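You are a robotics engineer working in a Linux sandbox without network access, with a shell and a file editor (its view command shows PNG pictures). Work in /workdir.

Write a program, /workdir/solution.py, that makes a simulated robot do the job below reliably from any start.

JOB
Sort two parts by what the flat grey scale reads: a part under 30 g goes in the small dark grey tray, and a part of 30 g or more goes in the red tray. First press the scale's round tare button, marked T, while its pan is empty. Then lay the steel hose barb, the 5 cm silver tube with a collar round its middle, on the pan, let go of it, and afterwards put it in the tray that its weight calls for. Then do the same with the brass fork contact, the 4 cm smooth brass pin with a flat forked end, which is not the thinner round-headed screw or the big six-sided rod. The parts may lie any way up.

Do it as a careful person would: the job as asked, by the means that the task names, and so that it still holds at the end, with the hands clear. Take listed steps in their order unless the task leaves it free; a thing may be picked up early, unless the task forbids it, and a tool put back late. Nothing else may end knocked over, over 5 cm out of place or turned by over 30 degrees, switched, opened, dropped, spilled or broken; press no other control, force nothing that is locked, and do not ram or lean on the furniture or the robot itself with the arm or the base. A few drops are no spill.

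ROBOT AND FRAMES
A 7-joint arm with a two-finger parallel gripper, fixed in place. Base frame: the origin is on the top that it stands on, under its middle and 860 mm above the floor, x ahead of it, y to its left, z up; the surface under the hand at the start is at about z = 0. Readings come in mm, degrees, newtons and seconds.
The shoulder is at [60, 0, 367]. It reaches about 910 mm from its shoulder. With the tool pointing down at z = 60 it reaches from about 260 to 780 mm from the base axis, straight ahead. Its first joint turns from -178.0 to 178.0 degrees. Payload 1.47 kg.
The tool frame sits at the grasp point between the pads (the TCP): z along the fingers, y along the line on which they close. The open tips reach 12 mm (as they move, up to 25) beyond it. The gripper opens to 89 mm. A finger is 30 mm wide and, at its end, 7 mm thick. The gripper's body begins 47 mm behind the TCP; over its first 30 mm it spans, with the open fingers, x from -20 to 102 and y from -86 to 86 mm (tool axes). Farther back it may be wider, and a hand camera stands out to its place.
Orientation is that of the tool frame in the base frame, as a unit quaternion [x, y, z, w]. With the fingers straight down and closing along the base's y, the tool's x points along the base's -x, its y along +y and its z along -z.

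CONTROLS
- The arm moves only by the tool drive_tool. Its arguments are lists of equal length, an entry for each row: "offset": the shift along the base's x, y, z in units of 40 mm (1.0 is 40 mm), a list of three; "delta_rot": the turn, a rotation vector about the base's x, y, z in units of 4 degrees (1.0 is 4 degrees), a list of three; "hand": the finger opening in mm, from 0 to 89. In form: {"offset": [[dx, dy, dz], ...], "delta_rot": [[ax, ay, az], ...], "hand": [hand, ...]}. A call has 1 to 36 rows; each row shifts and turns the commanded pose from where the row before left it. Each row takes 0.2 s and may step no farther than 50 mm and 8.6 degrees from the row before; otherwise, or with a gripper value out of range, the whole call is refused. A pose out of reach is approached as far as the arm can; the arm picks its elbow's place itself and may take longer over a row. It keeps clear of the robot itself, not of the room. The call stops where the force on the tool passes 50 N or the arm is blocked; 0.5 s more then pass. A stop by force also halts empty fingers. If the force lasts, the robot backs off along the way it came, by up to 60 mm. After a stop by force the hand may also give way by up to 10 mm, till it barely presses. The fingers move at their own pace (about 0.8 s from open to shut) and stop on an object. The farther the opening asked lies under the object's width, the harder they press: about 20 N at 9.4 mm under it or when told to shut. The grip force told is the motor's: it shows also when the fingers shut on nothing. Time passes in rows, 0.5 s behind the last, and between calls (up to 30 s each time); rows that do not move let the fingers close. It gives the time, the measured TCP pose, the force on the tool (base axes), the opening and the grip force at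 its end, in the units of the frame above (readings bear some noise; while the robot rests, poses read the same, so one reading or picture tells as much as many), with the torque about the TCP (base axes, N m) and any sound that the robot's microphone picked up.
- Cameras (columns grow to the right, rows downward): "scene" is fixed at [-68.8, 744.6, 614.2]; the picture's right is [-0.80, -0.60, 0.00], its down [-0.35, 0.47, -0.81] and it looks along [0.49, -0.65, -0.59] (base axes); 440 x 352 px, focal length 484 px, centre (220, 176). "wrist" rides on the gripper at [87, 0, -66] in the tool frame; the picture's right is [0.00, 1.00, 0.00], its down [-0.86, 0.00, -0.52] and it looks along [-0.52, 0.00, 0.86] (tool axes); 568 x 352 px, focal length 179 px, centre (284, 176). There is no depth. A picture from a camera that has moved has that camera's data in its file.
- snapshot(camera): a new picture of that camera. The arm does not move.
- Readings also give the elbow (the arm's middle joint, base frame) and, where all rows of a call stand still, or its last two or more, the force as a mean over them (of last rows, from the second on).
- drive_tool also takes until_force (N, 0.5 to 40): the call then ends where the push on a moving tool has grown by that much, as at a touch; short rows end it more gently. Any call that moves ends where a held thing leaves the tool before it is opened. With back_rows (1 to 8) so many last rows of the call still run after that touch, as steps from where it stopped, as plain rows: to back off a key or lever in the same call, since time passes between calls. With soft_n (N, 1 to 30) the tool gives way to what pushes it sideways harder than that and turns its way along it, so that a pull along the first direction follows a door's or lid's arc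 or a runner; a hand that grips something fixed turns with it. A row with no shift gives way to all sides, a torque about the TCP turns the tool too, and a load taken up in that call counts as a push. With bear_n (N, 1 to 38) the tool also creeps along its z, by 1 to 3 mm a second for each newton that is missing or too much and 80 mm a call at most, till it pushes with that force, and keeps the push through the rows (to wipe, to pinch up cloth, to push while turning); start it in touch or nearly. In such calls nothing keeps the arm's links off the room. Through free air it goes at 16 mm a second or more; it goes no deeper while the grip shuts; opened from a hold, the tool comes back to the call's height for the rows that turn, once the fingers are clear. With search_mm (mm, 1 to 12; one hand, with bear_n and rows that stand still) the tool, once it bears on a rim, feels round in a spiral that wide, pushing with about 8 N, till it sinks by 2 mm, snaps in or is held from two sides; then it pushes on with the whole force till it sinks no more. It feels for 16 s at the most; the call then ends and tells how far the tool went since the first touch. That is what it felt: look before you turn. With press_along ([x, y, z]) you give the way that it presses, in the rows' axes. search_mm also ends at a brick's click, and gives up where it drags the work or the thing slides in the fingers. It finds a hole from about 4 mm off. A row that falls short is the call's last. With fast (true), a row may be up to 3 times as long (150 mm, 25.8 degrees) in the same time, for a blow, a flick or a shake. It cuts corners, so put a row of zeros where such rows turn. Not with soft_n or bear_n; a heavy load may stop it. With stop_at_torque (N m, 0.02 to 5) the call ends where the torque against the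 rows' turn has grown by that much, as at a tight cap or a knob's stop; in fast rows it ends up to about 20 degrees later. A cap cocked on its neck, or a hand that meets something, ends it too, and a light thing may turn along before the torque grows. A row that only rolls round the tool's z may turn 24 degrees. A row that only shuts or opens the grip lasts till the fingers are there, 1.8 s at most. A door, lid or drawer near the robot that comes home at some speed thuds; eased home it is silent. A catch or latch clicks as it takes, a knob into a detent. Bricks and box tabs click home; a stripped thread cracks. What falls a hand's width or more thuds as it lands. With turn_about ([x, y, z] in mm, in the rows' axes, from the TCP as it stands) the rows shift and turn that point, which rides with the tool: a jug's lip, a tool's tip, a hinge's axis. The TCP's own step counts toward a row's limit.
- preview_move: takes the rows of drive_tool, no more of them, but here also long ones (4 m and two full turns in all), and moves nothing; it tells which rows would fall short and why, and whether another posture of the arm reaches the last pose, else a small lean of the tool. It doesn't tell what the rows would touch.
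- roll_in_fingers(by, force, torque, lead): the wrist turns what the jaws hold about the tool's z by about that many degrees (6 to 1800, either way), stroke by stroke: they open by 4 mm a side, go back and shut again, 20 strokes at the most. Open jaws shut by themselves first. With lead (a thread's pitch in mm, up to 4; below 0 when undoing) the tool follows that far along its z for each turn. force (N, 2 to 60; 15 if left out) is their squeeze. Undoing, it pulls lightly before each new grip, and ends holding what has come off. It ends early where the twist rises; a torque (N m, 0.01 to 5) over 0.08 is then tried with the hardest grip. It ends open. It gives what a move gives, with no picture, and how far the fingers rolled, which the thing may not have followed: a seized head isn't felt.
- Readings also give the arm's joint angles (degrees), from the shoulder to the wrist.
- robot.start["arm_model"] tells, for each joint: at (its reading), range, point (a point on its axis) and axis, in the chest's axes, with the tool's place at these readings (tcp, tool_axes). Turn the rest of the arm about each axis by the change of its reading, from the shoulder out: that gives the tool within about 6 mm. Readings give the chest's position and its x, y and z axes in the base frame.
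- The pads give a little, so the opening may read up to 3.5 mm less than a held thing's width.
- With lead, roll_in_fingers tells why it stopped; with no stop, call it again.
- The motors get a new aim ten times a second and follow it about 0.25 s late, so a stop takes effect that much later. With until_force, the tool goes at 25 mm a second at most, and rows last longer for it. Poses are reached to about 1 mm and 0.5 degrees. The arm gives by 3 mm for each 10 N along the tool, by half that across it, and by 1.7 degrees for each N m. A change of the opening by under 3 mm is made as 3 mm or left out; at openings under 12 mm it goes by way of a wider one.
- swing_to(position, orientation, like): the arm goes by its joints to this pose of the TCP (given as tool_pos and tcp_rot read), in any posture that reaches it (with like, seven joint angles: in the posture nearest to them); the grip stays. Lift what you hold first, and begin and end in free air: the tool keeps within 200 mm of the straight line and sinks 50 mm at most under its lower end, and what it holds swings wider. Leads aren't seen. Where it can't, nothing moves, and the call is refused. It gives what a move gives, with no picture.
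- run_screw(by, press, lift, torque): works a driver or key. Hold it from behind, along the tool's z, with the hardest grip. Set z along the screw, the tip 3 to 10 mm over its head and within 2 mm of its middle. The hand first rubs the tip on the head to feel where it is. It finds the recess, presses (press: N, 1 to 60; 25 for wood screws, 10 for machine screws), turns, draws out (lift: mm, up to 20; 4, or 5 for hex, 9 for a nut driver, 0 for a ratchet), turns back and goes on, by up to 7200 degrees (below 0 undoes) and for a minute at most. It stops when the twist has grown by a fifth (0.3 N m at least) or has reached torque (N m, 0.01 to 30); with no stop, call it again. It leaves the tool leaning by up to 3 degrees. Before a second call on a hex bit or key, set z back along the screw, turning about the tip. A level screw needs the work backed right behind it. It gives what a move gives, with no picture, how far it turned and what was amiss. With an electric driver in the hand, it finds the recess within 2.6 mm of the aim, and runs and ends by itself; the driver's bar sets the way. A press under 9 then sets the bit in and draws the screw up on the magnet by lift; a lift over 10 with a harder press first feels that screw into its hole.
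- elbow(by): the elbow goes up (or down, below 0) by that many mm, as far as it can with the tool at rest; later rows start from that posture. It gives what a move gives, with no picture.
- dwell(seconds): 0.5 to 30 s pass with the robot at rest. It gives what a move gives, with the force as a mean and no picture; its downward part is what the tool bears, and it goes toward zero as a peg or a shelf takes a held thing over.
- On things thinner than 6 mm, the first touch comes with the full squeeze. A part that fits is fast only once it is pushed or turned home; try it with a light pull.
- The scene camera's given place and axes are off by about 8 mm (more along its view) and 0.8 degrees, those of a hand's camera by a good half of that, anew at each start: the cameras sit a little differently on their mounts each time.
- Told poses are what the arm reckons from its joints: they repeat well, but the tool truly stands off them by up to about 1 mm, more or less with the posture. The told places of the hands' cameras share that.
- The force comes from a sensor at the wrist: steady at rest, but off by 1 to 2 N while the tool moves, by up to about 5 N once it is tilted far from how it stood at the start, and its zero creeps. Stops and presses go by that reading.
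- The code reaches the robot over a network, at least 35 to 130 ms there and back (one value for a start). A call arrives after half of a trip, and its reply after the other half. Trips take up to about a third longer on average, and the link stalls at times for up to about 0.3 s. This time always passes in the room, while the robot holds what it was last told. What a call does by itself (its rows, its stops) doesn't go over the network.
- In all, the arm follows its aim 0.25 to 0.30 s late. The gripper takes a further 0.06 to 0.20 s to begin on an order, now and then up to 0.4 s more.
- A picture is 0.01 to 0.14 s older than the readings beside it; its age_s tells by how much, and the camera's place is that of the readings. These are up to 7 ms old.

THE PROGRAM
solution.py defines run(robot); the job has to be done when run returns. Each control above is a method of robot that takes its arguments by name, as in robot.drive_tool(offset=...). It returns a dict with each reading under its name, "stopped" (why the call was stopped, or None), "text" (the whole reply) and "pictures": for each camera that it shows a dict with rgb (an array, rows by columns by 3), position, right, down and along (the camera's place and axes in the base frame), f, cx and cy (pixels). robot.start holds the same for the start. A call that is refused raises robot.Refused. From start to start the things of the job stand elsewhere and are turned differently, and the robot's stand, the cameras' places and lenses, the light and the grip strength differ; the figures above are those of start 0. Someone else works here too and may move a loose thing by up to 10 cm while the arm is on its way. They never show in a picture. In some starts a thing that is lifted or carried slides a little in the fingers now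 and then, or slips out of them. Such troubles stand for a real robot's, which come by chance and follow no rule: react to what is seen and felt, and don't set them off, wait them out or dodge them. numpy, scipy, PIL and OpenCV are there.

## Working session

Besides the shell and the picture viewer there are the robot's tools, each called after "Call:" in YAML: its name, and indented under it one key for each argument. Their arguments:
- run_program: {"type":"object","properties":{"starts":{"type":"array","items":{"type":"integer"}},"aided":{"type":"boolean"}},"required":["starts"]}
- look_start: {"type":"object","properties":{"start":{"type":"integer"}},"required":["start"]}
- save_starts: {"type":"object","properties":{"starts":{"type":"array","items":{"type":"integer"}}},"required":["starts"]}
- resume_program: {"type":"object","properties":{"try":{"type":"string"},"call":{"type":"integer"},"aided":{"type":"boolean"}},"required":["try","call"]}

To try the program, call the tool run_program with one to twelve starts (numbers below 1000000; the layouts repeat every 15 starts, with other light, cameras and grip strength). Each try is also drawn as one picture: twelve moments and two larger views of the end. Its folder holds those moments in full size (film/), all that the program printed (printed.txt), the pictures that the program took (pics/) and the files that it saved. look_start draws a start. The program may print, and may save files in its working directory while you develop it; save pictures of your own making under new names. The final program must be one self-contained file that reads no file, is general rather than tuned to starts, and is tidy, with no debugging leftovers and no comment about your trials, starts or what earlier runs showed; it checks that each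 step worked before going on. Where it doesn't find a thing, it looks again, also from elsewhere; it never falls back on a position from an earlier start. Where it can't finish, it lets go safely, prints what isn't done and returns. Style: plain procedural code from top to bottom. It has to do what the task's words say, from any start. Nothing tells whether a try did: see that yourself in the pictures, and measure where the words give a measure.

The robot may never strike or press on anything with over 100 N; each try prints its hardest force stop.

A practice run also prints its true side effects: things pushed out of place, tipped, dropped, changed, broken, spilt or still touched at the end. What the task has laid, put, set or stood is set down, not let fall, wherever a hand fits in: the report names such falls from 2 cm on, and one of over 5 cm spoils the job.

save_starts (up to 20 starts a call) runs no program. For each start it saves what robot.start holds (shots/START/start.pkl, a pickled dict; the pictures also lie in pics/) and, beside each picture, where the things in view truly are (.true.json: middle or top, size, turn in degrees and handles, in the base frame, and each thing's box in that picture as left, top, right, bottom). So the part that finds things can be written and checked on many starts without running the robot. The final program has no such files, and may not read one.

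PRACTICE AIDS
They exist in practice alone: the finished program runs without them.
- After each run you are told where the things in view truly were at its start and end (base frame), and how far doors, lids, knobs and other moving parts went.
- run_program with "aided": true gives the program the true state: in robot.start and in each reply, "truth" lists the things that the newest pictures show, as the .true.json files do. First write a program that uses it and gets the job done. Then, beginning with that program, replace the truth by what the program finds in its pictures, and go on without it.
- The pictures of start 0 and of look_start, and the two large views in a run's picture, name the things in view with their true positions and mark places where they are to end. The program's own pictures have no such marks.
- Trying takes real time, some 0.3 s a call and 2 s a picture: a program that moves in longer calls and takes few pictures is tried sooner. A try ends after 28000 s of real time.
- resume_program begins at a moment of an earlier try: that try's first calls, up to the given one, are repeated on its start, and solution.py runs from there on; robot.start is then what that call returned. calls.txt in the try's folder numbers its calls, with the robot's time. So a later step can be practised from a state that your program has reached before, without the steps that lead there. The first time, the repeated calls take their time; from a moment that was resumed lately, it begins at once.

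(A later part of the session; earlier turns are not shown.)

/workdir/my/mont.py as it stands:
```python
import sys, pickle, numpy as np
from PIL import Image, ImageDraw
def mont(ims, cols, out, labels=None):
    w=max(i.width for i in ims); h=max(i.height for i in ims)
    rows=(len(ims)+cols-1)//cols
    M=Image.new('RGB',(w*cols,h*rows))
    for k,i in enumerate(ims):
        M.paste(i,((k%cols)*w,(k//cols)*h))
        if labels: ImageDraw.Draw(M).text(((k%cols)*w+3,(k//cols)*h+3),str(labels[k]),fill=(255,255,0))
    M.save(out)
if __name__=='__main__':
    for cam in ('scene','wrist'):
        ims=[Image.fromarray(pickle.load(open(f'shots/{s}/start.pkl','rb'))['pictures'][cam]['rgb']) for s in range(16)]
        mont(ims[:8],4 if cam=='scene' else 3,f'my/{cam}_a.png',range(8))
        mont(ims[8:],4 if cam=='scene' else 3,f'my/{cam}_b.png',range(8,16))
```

View /workdir/my/scene_a.png

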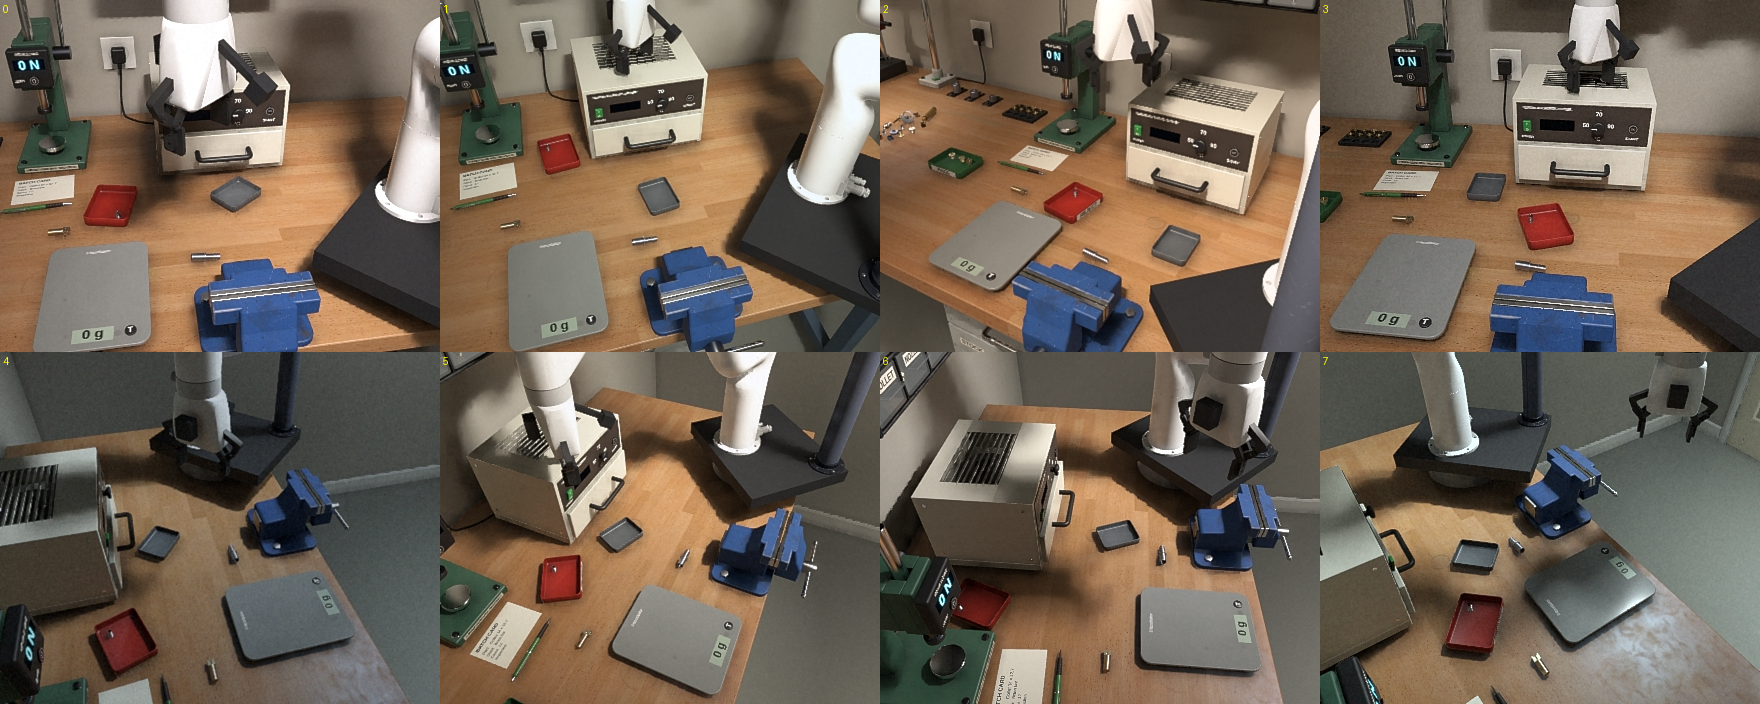

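View /workdir/my/scene_b.png

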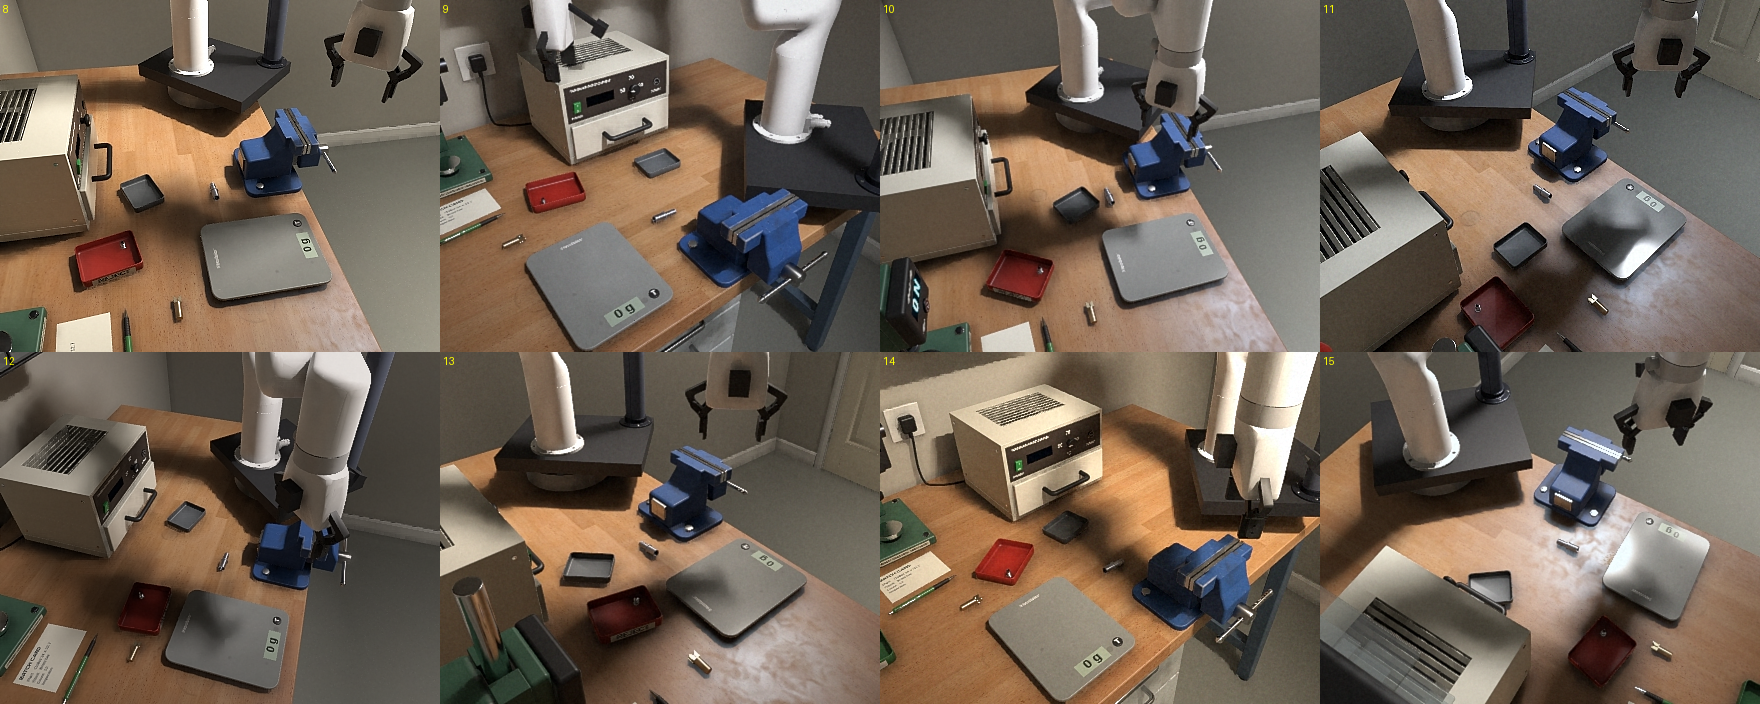

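View /workdir/my/wrist_a.png

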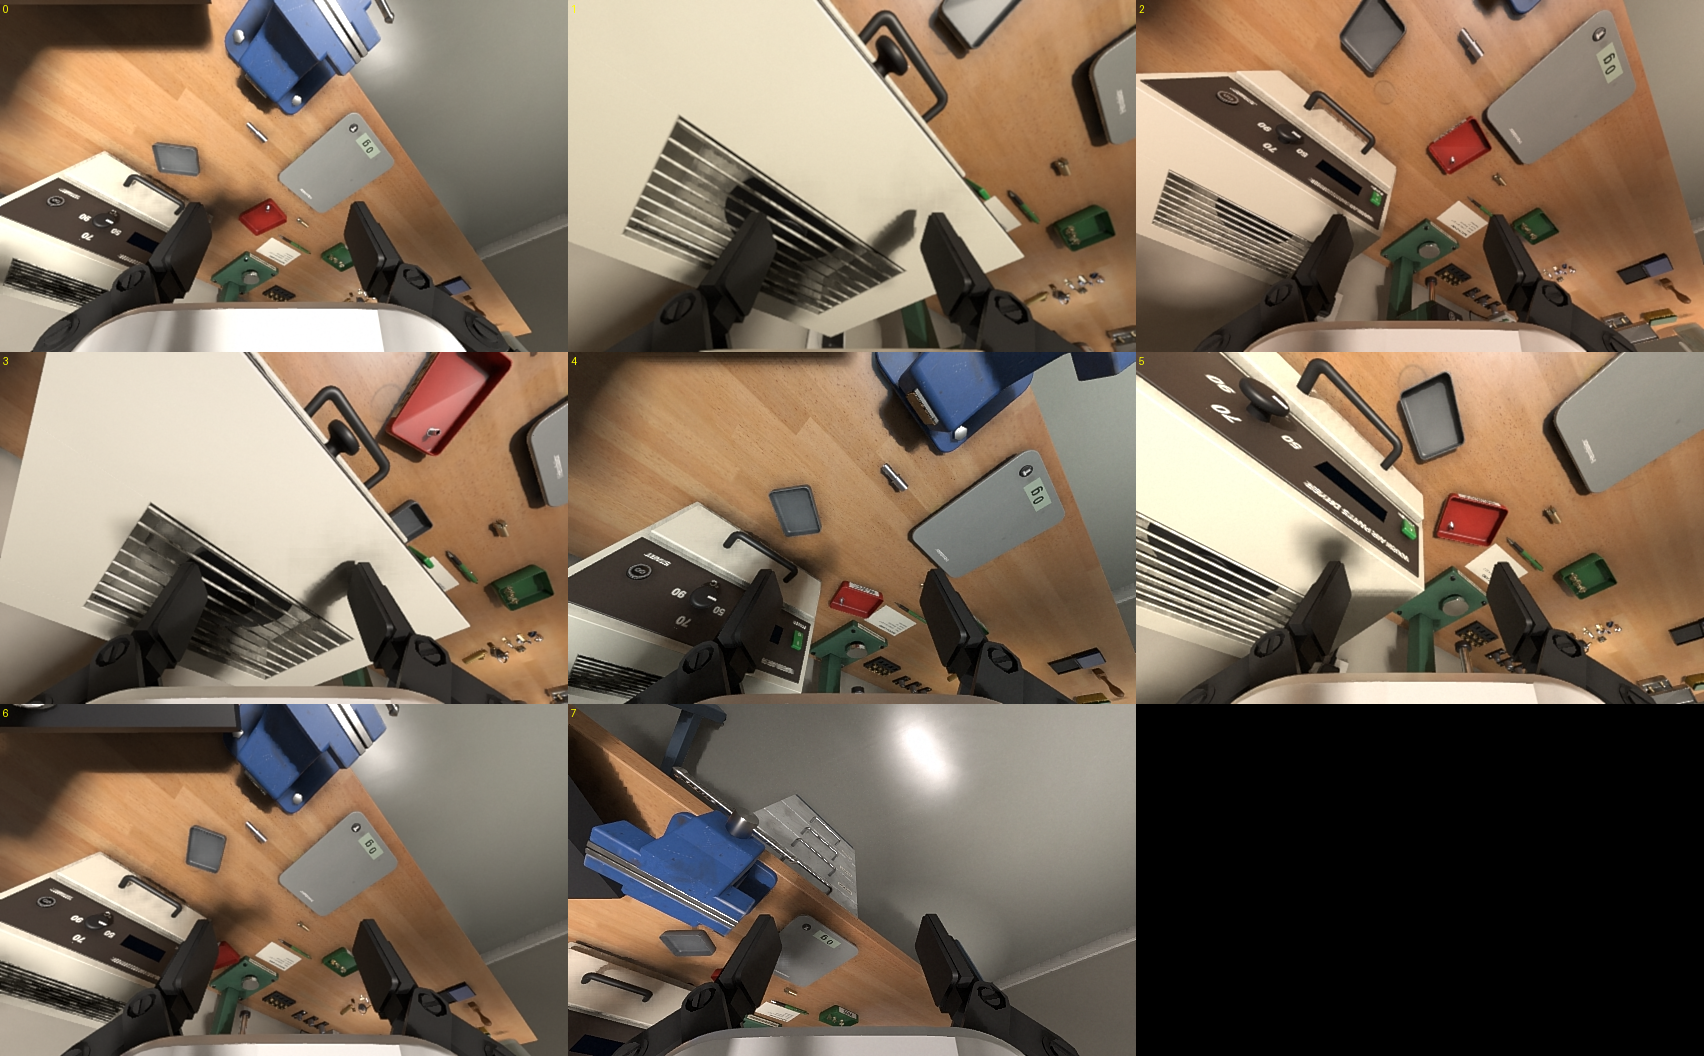

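View /workdir/my/wrist_b.png

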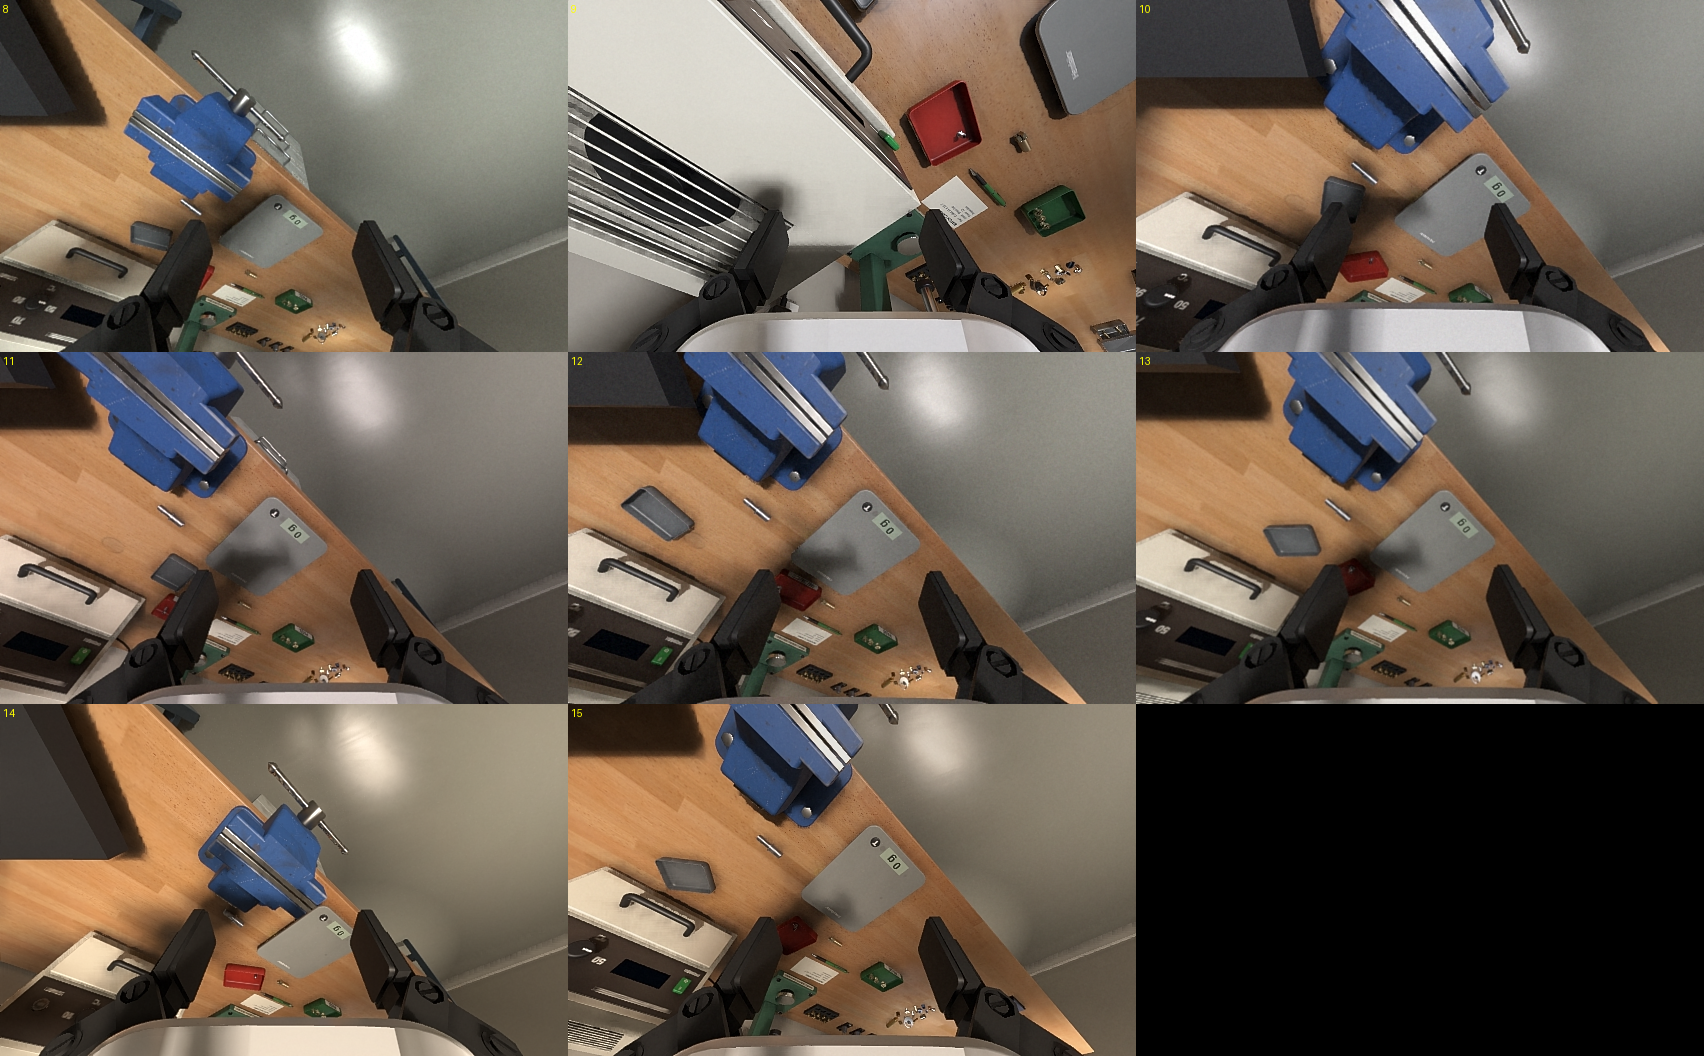

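```bash
cd /workdir; cat > my/base.py <<'E'
import numpy as np, pickle
from scipy.spatial.transform import Rotation as Rot
S={}
def down(yaw, lean=0.0):
    c,s=np.cos(np.radians(yaw)),np.sin(np.radians(yaw))
    R=np.array([[c,s,0],[s,-c,0],[0,0,-1.0]])
    return R@Rot.from_euler('y',lean,degrees=True).as_matrix()
def note(r):
    S['r']=r; return r
def pose():
    return np.array(S['r']['tool_pos']),Rot.from_quat(S['r']['tcp_rot']).as_matrix()
def move(robot,p,R=None,hand=None,step=45,**kw):
    p0,R0=pose()
    if R is None: R=R0
    if hand is not None: S['hand']=hand
    d=np.array(p,float)-p0; rv=Rot.from_matrix(R@R0.T).as_rotvec(degrees=True)
    n=int(max(1,np.ceil(np.linalg.norm(d)/step),np.ceil(np.linalg.norm(rv)/8)))
    r=note(robot.drive_tool(offset=[list(d/n/40)]*n,delta_rot=[list(rv/n/4)]*n,hand=[S['hand']]*n,**kw))
    print('move',np.round(p,1),'->',r['tool_pos'],'t',r['time'],'F',r['contact_force'],'w',r['width'],r['gripper_force'],r['stopped'],r['joint angles'],list(r.get('pictures',{})))
    return r
LOG=[]
def snap(robot,tag,cam='wrist'):
    r=robot.snapshot(camera=cam)
    LOG.append(dict(tag=tag,pic=r['pictures'][cam],pos=S['r']['tool_pos'],rot=S['r']['tcp_rot'],width=S['r']['width'],truth=r.get('truth')))
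    pickle.dump(LOG,open('log.pkl','wb'))
    return r
E
cat my/base.py > solution.py; cat >> solution.py <<'E'
def run(robot):
    note(robot.start); S['hand']=89
    print(robot.start['truth'].keys() if isinstance(robot.start['truth'],dict) else type(robot.start['truth']))
    tr=robot.start['truth']; tr=tr['things'] if isinstance(tr,dict) else tr
    T={t['name']:t for t in tr}
    p,R=pose()
    r=move(robot,[p[0],p[1],340]); print(r['text'])
    b=np.array(T['steel hose barb']['centre']); f=np.array(T['brass fork contact']['centre']); pan=np.array(T['parts scale pan']['top']); btn=np.array(T['parts scale tare button']['centre'])
    move(robot,[420,280,340],down(135)); r=snap(robot,'s1'); print(r['text'], r.keys())
    move(robot,[420,280,300],down(135,25)); snap(robot,'s2')
    move(robot,[420,280,300],down(135,-25)); snap(robot,'s3')
    move(robot,[b[0],b[1],120],down(45)); snap(robot,'b120')
    move(robot,[b[0],b[1],60],down(45)); snap(robot,'b60'); snap(robot,'b60s','scene')
    move(robot,[b[0],b[1],60],down(45),hand=40); move(robot,[b[0],b[1],60],down(45),hand=40);snap(robot,'b60n')
    move(robot,[b[0],b[1],160],down(45))
    move(robot,[f[0],f[1],120],down(45)); snap(robot,'f120')
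    move(robot,[f[0],f[1],50],down(45)); snap(robot,'f50')
    move(robot,[f[0],f[1],120],down(135)); snap(robot,'f120b')
    move(robot,[f[0],f[1],50],down(135)); snap(robot,'f50b')
    move(robot,[f[0],f[1],120],down(135),hand=0)
    move(robot,[pan[0],pan[1],100],down(135)); snap(robot,'pan')
    move(robot,[btn[0],btn[1],100],down(135)); snap(robot,'btn')
    r=move(robot,[btn[0],btn[1],55],down(135)); snap(robot,'btn55'); snap(robot,'btn55s','scene')
    r=move(robot,[btn[0],btn[1],35],down(135),step=1,until_force=4); print(r['text']); snap(robot,'press');snap(robot,'presss','scene')
    move(robot,[btn[0],btn[1],100],down(135)); snap(robot,'btn')
    move(robot,[650,480,250],down(135),hand=89); snap(robot,'far')
E
```

```text
(no output)
```

Call:
run_program:
  starts: [0]
  aided: true

```text
start 0: the program ran to its end; ended at 36 s after 39 calls; force stops 0; side effects: none; picture: runs/002_start0/film.png
truly, at the start (base frame, mm): parts scale tare button middle [310.0, 446.0, 19.0], slid to -0.0 (shut 0.0, open 2.0); steel hose barb middle [322.0, 251.0, 9.0], turned -135.0 degrees; parts scale pan top [423.0, 412.0, 18.0], turned -135.0 degrees; count tray top [384.0, 67.0, 4.0], turned -98.0 degrees; brass fork contact middle [587.0, 361.0, 6.0], turned -135.0 degrees; reject tray top [561.0, 249.0, 4.0], turned 123.0 degrees; vice jaw middle [148.0, 347.0, 70.0], slid to 0.0 (shut 0.0, open 80.0); vice screw bar middle [95.0, 400.0, 46.0], turned to 0.0 degrees (shut 0.0, open 200.0); parts scale middle [410.0, 424.0, 9.0], turned -135.0 degrees; heat dial of the dryer middle [427.0, 1.0, 155.0], turned to -90.0 degrees (shut -90.0, open 90.0); threaded nickel sleeve middle [528.0, 263.0, 12.0], turned 143.0 degrees; grey counting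 tray middle [384.0, 67.0, 9.0], turned -98.0 degrees; start key of the dryer middle [386.0, -54.0, 152.0], slid to -0.0 (shut 0.0, open 2.0); red tray for rejects middle [561.0, 249.0, 11.0], turned 123.0 degrees; drawer of the parts dryer middle [479.0, -6.0, 59.0], slid to 0.0 (shut 0.0, open 160.0)
truly, at the end (base frame, mm): parts scale tare button middle [310.0, 446.0, 19.0], slid to -0.0 (shut 0.0, open 2.0); steel hose barb middle [322.0, 251.0, 9.0], turned -135.0 degrees; parts scale pan top [423.0, 412.0, 18.0], turned -135.0 degrees; count tray top [384.0, 67.0, 4.0], turned -98.0 degrees; brass fork contact middle [587.0, 361.0, 6.0], turned -135.0 degrees; reject tray top [561.0, 249.0, 4.0], turned 123.0 degrees; brass nozzle middle [741.0, 463.0, 11.0], turned 45.0 degrees; green tray for passed parts middle [742.0, 495.0, 11.0], turned -135.0 degrees; brass nozzle middle [760.0, 480.0, 11.0], turned -87.0 degrees; pen middle [684.0, 342.0, 5.0], turned -131.0 degrees; brass nozzle middle [782.0, 503.0, 11.0], turned 119.0 degrees; parts scale middle [410.0, 424.0, 9.0], turned -135.0 degrees; zero key of the tester middle [770.0, 228.0, 217.0], slid to -0.0 (shut 0.0, open 2.0); threaded nickel sleeve middle [528.0, 263.0, 12.0], turned 143.0 degrees; red tray for rejects middle [561.0, 249.0, 11.0], turned 123.0 degrees; batch card middle [730.0, 289.0, 0.0], turned -131.0 degrees
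truly, parts that move: parts scale tare button slides from 0 (shut) to 2 (open) mm: -0 at the start, -0 to 1.4 on the way, -0 at the end; vice jaw slides from 0 (shut) to 80 (open) mm: 0 at the start, 0 to 0 on the way, 0 at the end; vice screw bar turns from 0 (shut) to 200 (open) degrees: 0 at the start, 0 to 0 on the way, 0 at the end; heat dial of the dryer turns from -90 (shut) to 90 (open) degrees: -90 at the start, -90 to -90 on the way, -90 at the end; start key of the dryer slides from 0 (shut) to 2 (open) mm: -0 at the start, -0 to -0 on the way, -0 at the end; drawer of the parts dryer slides from 0 (shut) to 160 (open) mm: 0 at the start, 0 to 0 on the way, 0 at the end; zero key of the tester slides from 0 (shut) to 2 (open) mm: -0 at the start, -0 to -0 on the way, -0 at the end; ram of the tester slides from 0 (shut) to 76 (open) mm: -0 at the start, -0 to -0 on the way, -0 at the end
4.2] []
move [322. 251.  60.] -> [322.3, 251.0, 60.2] t 12.7 F [0.1, 0.1, 0.0] w 40.1 0.0 None [37.7, 18.8, 4.5, 150.0, -6.9, 11.3, 4.0] []
move [322. 251. 160.] -> [322.1, 250.9, 160.0] t 13.9 F [0.2, -0.1, -0.1] w 40.1 0.0 None [34.1, -1.6, 9.7, 150.9, 0.8, 30.5, -2.3] []
move [587. 361. 120.] -> [586.8, 361.1, 119.9] t 15.9 F [0.3, 0.2, 0.3] w 40.1 0.1 None [32.6, 47.5, 2.5, 82.2, -2.8, 50.8, -9.2] []
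move [587. 361.  50.] -> [587.3, 361.7, 51.2] t 17.0 F [0.3, 0.0, 0.4] w 40.1 0.0 None [32.3, 54.9, 2.7, 81.8, -2.9, 43.0, -8.9] []
move [587. 361. 120.] -> [586.4, 359.5, 117.7] t 20.1 F [0.0, -0.2, -0.3] w 40.1 0.0 None [18.3, 49.6, 21.6, 82.6, -20.9, 51.9, -89.3] []
move [587. 361.  50.] -> [587.2, 360.9, 50.0] t 21.3 F [0.0, 0.3, -0.3] w 40.1 0.0 None [19.9, 57.3, 19.4, 80.6, -22.9, 45.9, -87.7] []
move [587. 361. 120.] -> [587.5, 360.6, 120.5] t 22.6 F [-0.1, -0.1, 0.3] w 0.0 15.5 None [18.3, 49.5, 21.7, 82.4, -21.0, 51.9, -88.7] []
move [423. 412. 100.] -> [423.6, 412.4, 99.9] t 24.8 F [0.1, -0.1, 0.1] w 0.0 15.5 None [27.5, 37.3, 22.5, 108.7, -22.1, 38.2, -71.7] []
move [310. 446. 100.] -> [309.7, 446.0, 99.8] t 26.2 F [0.2, 0.0, 0.2] w 0.0 15.7 None [36.2, 32.4, 24.7, 117.8, -23.1, 34.9, -58.6] []
move [310. 446.  55.] -> [309.5, 446.1, 55.8] t 27.9 F [0.0, -0.2, 0.1] w 0.0 15.4 None [38.6, 38.3, 21.2, 117.0, -26.9, 29.2, -55.4] []
move [310. 446.  35.] -> [309.6, 446.1, 43.5] t 31.7 F [-0.2, -0.2, 2.1] w 0.0 14.9 stopped in row 16: the force on the tool changed by as much as was asked; the commanded pose now lies on the row's line, as far along as the tool got [39.4, 40.1, 20.2, 116.4, -27.8, 28.0, -54.7] []
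time: 31.7
tool_pos: [309.6, 446.1, 43.5]
tcp_rot: [0.384, 0.923, 0.002, -0.001]
contact_force: [-0.2, -0.2, 2.1]
torque: [-0.04, -0.01, 0.0]
width: 0.0
gripper_force: 14.9
joint angles: [39.4, 40.1, 20.2, 116.4, -27.8, 28.0, -54.7]
elbow: [223.1, 157.8, 560.1]
joints allow a turn about the tool's z of: [290.0, -140.0]
chest position: [0.0, -0.1, 367.0]
chest axes: [[1.0, 0.0, 0.0], [0.0, 1.0, 0.0], [0.0, 0.0, 1.0]]
heard: click
stopped in row 16: the force on the tool changed by as much as was asked; the commanded pose now lies on the row's line, as far along as the tool got
move [310. 446. 100.] -> [309.9, 445.0, 99.5] t 33.0 F [0.0, -0.1, -0.1] w 0.0 15.7 None [35.9, 32.3, 25.0, 118.0, -23.7, 34.7, -58.1] []
move [650 480 250] -> [596.3, 474.3, 225.6] t 35.6 F [0.0, -0.3, 0.1] w 88.7 0.1 None [37.6, 71.2, 19.7, 22.6, -18.5, 87.4, -89.6] []
```

```bash
cd /workdir; ls runs/002_start0 runs/002_start0/pics | head -70; cut -c1-260 runs/002_start0/printed.txt | head -60; cat > my/showlog.py <<'E'
import sys,pickle; sys.path.insert(0,'my')
from mont import *
L=pickle.load(open(sys.argv[1]+'/log.pkl','rb'))
a,b=int(sys.argv[2]),int(sys.argv[3])
mont([Image.fromarray(l['pic']['rgb']) for l in L[a:b]],3,'my/v.png',[l['tag'] for l in L[a:b]])
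E
python3 my/showlog.py runs/002_start0 0 9; cp my/v.png my/v1.png;  python3 my/showlog.py runs/002_start0 9 21
```

```text
runs/002_start0:
calls.txt
film
film.png
log.pkl
pics
printed.txt
solution.py

runs/002_start0/pics:
000_scene.json
000_scene.png
000_wrist.json
000_wrist.png
003_wrist.json
003_wrist.png
005_wrist.json
005_wrist.png
008_wrist.json
008_wrist.png
010_wrist.json
010_wrist.png
012_wrist.json
012_wrist.png
013_scene.json
013_scene.png
016_wrist.json
016_wrist.png
020_wrist.json
020_wrist.png
022_wrist.json
022_wrist.png
024_wrist.json
024_wrist.png
027_wrist.json
027_wrist.png
030_wrist.json
030_wrist.png
032_wrist.json
032_wrist.png
035_wrist.json
035_wrist.png
036_scene.json
036_scene.png
038_wrist.json
038_wrist.png
039_scene.json
039_scene.png
041_wrist.json
041_wrist.png
043_wrist.json
043_wrist.png
<class 'list'>
move [289.1 301.2 340. ] -> [289.2, 301.3, 340.2] t 0.8 F [-0.1, 0.1, -0.1] w 88.7 0.1 None [44.8, -18.2, 7.2, 133.1, 2.5, 64.8, -129.3] []
time: 0.8
tool_pos: [289.2, 301.3, 340.2]
tcp_rot: [0.001, 1.0, 0.001, 0.001]
contact_force: [-0.1, 0.1, -0.1]
torque: [-0.01, -0.01, -0.01]
width: 88.7
gripper_force: 0.1
joint angles: [44.8, -18.2, 7.2, 133.1, 2.5, 64.8, -129.3]
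elbow: [25.0, -25.0, 662.0]
joints allow a turn about the tool's z of: [320.0, -50.0]
chest position: [0.0, -0.1, 367.0]
chest axes: [[1.0, 0.0, 0.0], [0.0, 1.0, 0.0], [0.0, 0.0, 1.0]]
move [420 280 340] -> [420.1, 279.2, 339.8] t 2.6 F [-0.1, -0.1, -0.5] w 88.7 0.0 None [34.3, -2.9, 3.3, 118.1, 0.5, 65.1, -97.8] []
taken dict_keys(['stopped', 'text', 'taken', 'truth', 'pictures'])
move [420 280 300] -> [420.5, 280.9, 300.7] t 4.1 F [0.4, 0.1, 0.2] w 88.7 0.0 None [28.9, 4.4, -2.0, 117.4, 25.7, 68.4, -119.6] []
move [420 280 300] -> [419.1, 279.7, 299.1] t 6.2 F [0.1, -0.1, -0.2] w 88.7 0.2 None [39.6, 0.2, 9.3, 123.7, -28.9, 61.4, -70.7] []
move [322. 251. 120.] -> [321.9, 250.6, 120.6] t 9.3 F [0.0, 0.1, 0.0] w 88.7 0.0 None [36.2, 5.9, 7.2, 151.3, -2.1, 22.7, 0.2] []
move [322. 251.  60.] -> [322.2, 250.7, 60.1] t 10.3 F [-0.1, -0.2, 0.0] w 88.7 0.0 None [38.0, 18.8, 4.3, 149.9, -7.3, 11.4, 4.0] []
move [322. 251.  60.] -> [321.5, 251.7, 60.2] t 11.9 F [-0.1, 0.1, -0.1] w 40.1 0.0 None [37.9, 18.8, 4.5, 150.0, -6.9, 11.3, 4.2] []
move [322. 251.  60.] -> [322.3, 251.0, 60.2] t 12.7 F [0.1, 0.1, 0.0] w 40.1 0.0 None [37.7, 18.8, 4.5, 150.0, -6.9, 11.3, 4.0] []
move [322. 251. 160.] -> [322.1, 250.9, 160.0] t 13.9 F [0.2, -0.1, -0.1] w 40.1 0.0 None [34.1, -1.6, 9.7, 150.9, 0.8, 30.5, -2.3] []
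move [587. 361. 120.] -> [586.8, 361.1, 119.9] t 15.9 F [0.3, 0.2, 0.3] w 40.1 0.1 None [32.6, 47.5, 2.5, 82.2, -2.8, 50.8, -9.2] []
move [587. 361.  50.] -> [587.3, 361.7, 51.2] t 17.0 F [0.3, 0.0, 0.4] w 40.1 0.0 None [32.3, 54.9, 2.7, 81.8, -2.9, 43.0, -8.9] []
move [587. 361. 120.] -> [586.4, 359.5, 117.7] t 20.1 F [0.0, -0.2, -0.3] w 40.1 0.0 None [18.3, 49.6, 21.6, 82.6, -20.9, 51.9, -89.3] []
move [587. 361.  50.] -> [587.2, 360.9, 50.0] t 21.3 F [0.0, 0.3, -0.3] w 40.1 0.0 None [19.9, 57.3, 19.4, 80.6, -22.9, 45.9, -87.7] []
move [587. 361. 120.] -> [587.5, 360.6, 120.5] t 22.6 F [-0.1, -0.1, 0.3] w 0.0 15.5 None [18.3, 49.5, 21.7, 82.4, -21.0, 51.9, -88.7] []
move [423. 412. 100.] -> [423.6, 412.4, 99.9] t 24.8 F [0.1, -0.1, 0.1] w 0.0 15.5 None [27.5, 37.3, 22.5, 108.7, -22.1, 38.2, -71.7] []
move [310. 446. 100.] -> [309.7, 446.0, 99.8] t 26.2 F [0.2, 0.0, 0.2] w 0.0 15.7 None [36.2, 32.4, 24.7, 117.8, -23.1, 34.9, -58.6] []
move [310. 446.  55.] -> [309.5, 446.1, 55.8] t 27.9 F [0.0, -0.2, 0.1] w 0.0 15.4 None [38.6, 38.3, 21.2, 117.0, -26.9, 29.2, -55.4] []
move [310. 446.  35.] -> [309.6, 446.1, 43.5] t 31.7 F [-0.2, -0.2, 2.1] w 0.0 14.9 stopped in row 16: the force on the tool changed by as much as was asked; the commanded pose now lies on the row's line, as far along as the tool got [39.4, 40.1, 20.2, 116.4, 
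time: 31.7
tool_pos: [309.6, 446.1, 43.5]
tcp_rot: [0.384, 0.923, 0.002, -0.001]
contact_force: [-0.2, -0.2, 2.1]
torque: [-0.04, -0.01, 0.0]
width: 0.0
gripper_force: 14.9
joint angles: [39.4, 40.1, 20.2, 116.4, -27.8, 28.0, -54.7]
elbow: [223.1, 157.8, 560.1]
joints allow a turn about the tool's z of: [290.0, -140.0]
chest position: [0.0, -0.1, 367.0]
chest axes: [[1.0, 0.0, 0.0], [0.0, 1.0, 0.0], [0.0, 0.0, 1.0]]
heard: click
stopped in row 16: the force on the tool changed by as much as was asked; the commanded pose now lies on the row's line, as far along as the tool got
move [310. 446. 100.] -> [309.9, 445.0, 99.5] t 33.0 F [0.0, -0.1, -0.1] w 0.0 15.7 None [35.9, 32.3, 25.0, 118.0, -23.7, 34.7, -58.1] []
move [650 480 250] -> [596.3, 474.3, 225.6] t 35.6 F [0.0, -0.3, 0.1] w 88.7 0.1 None [37.6, 71.2, 19.7, 22.6, -18.5, 87.4, -89.6] []
```

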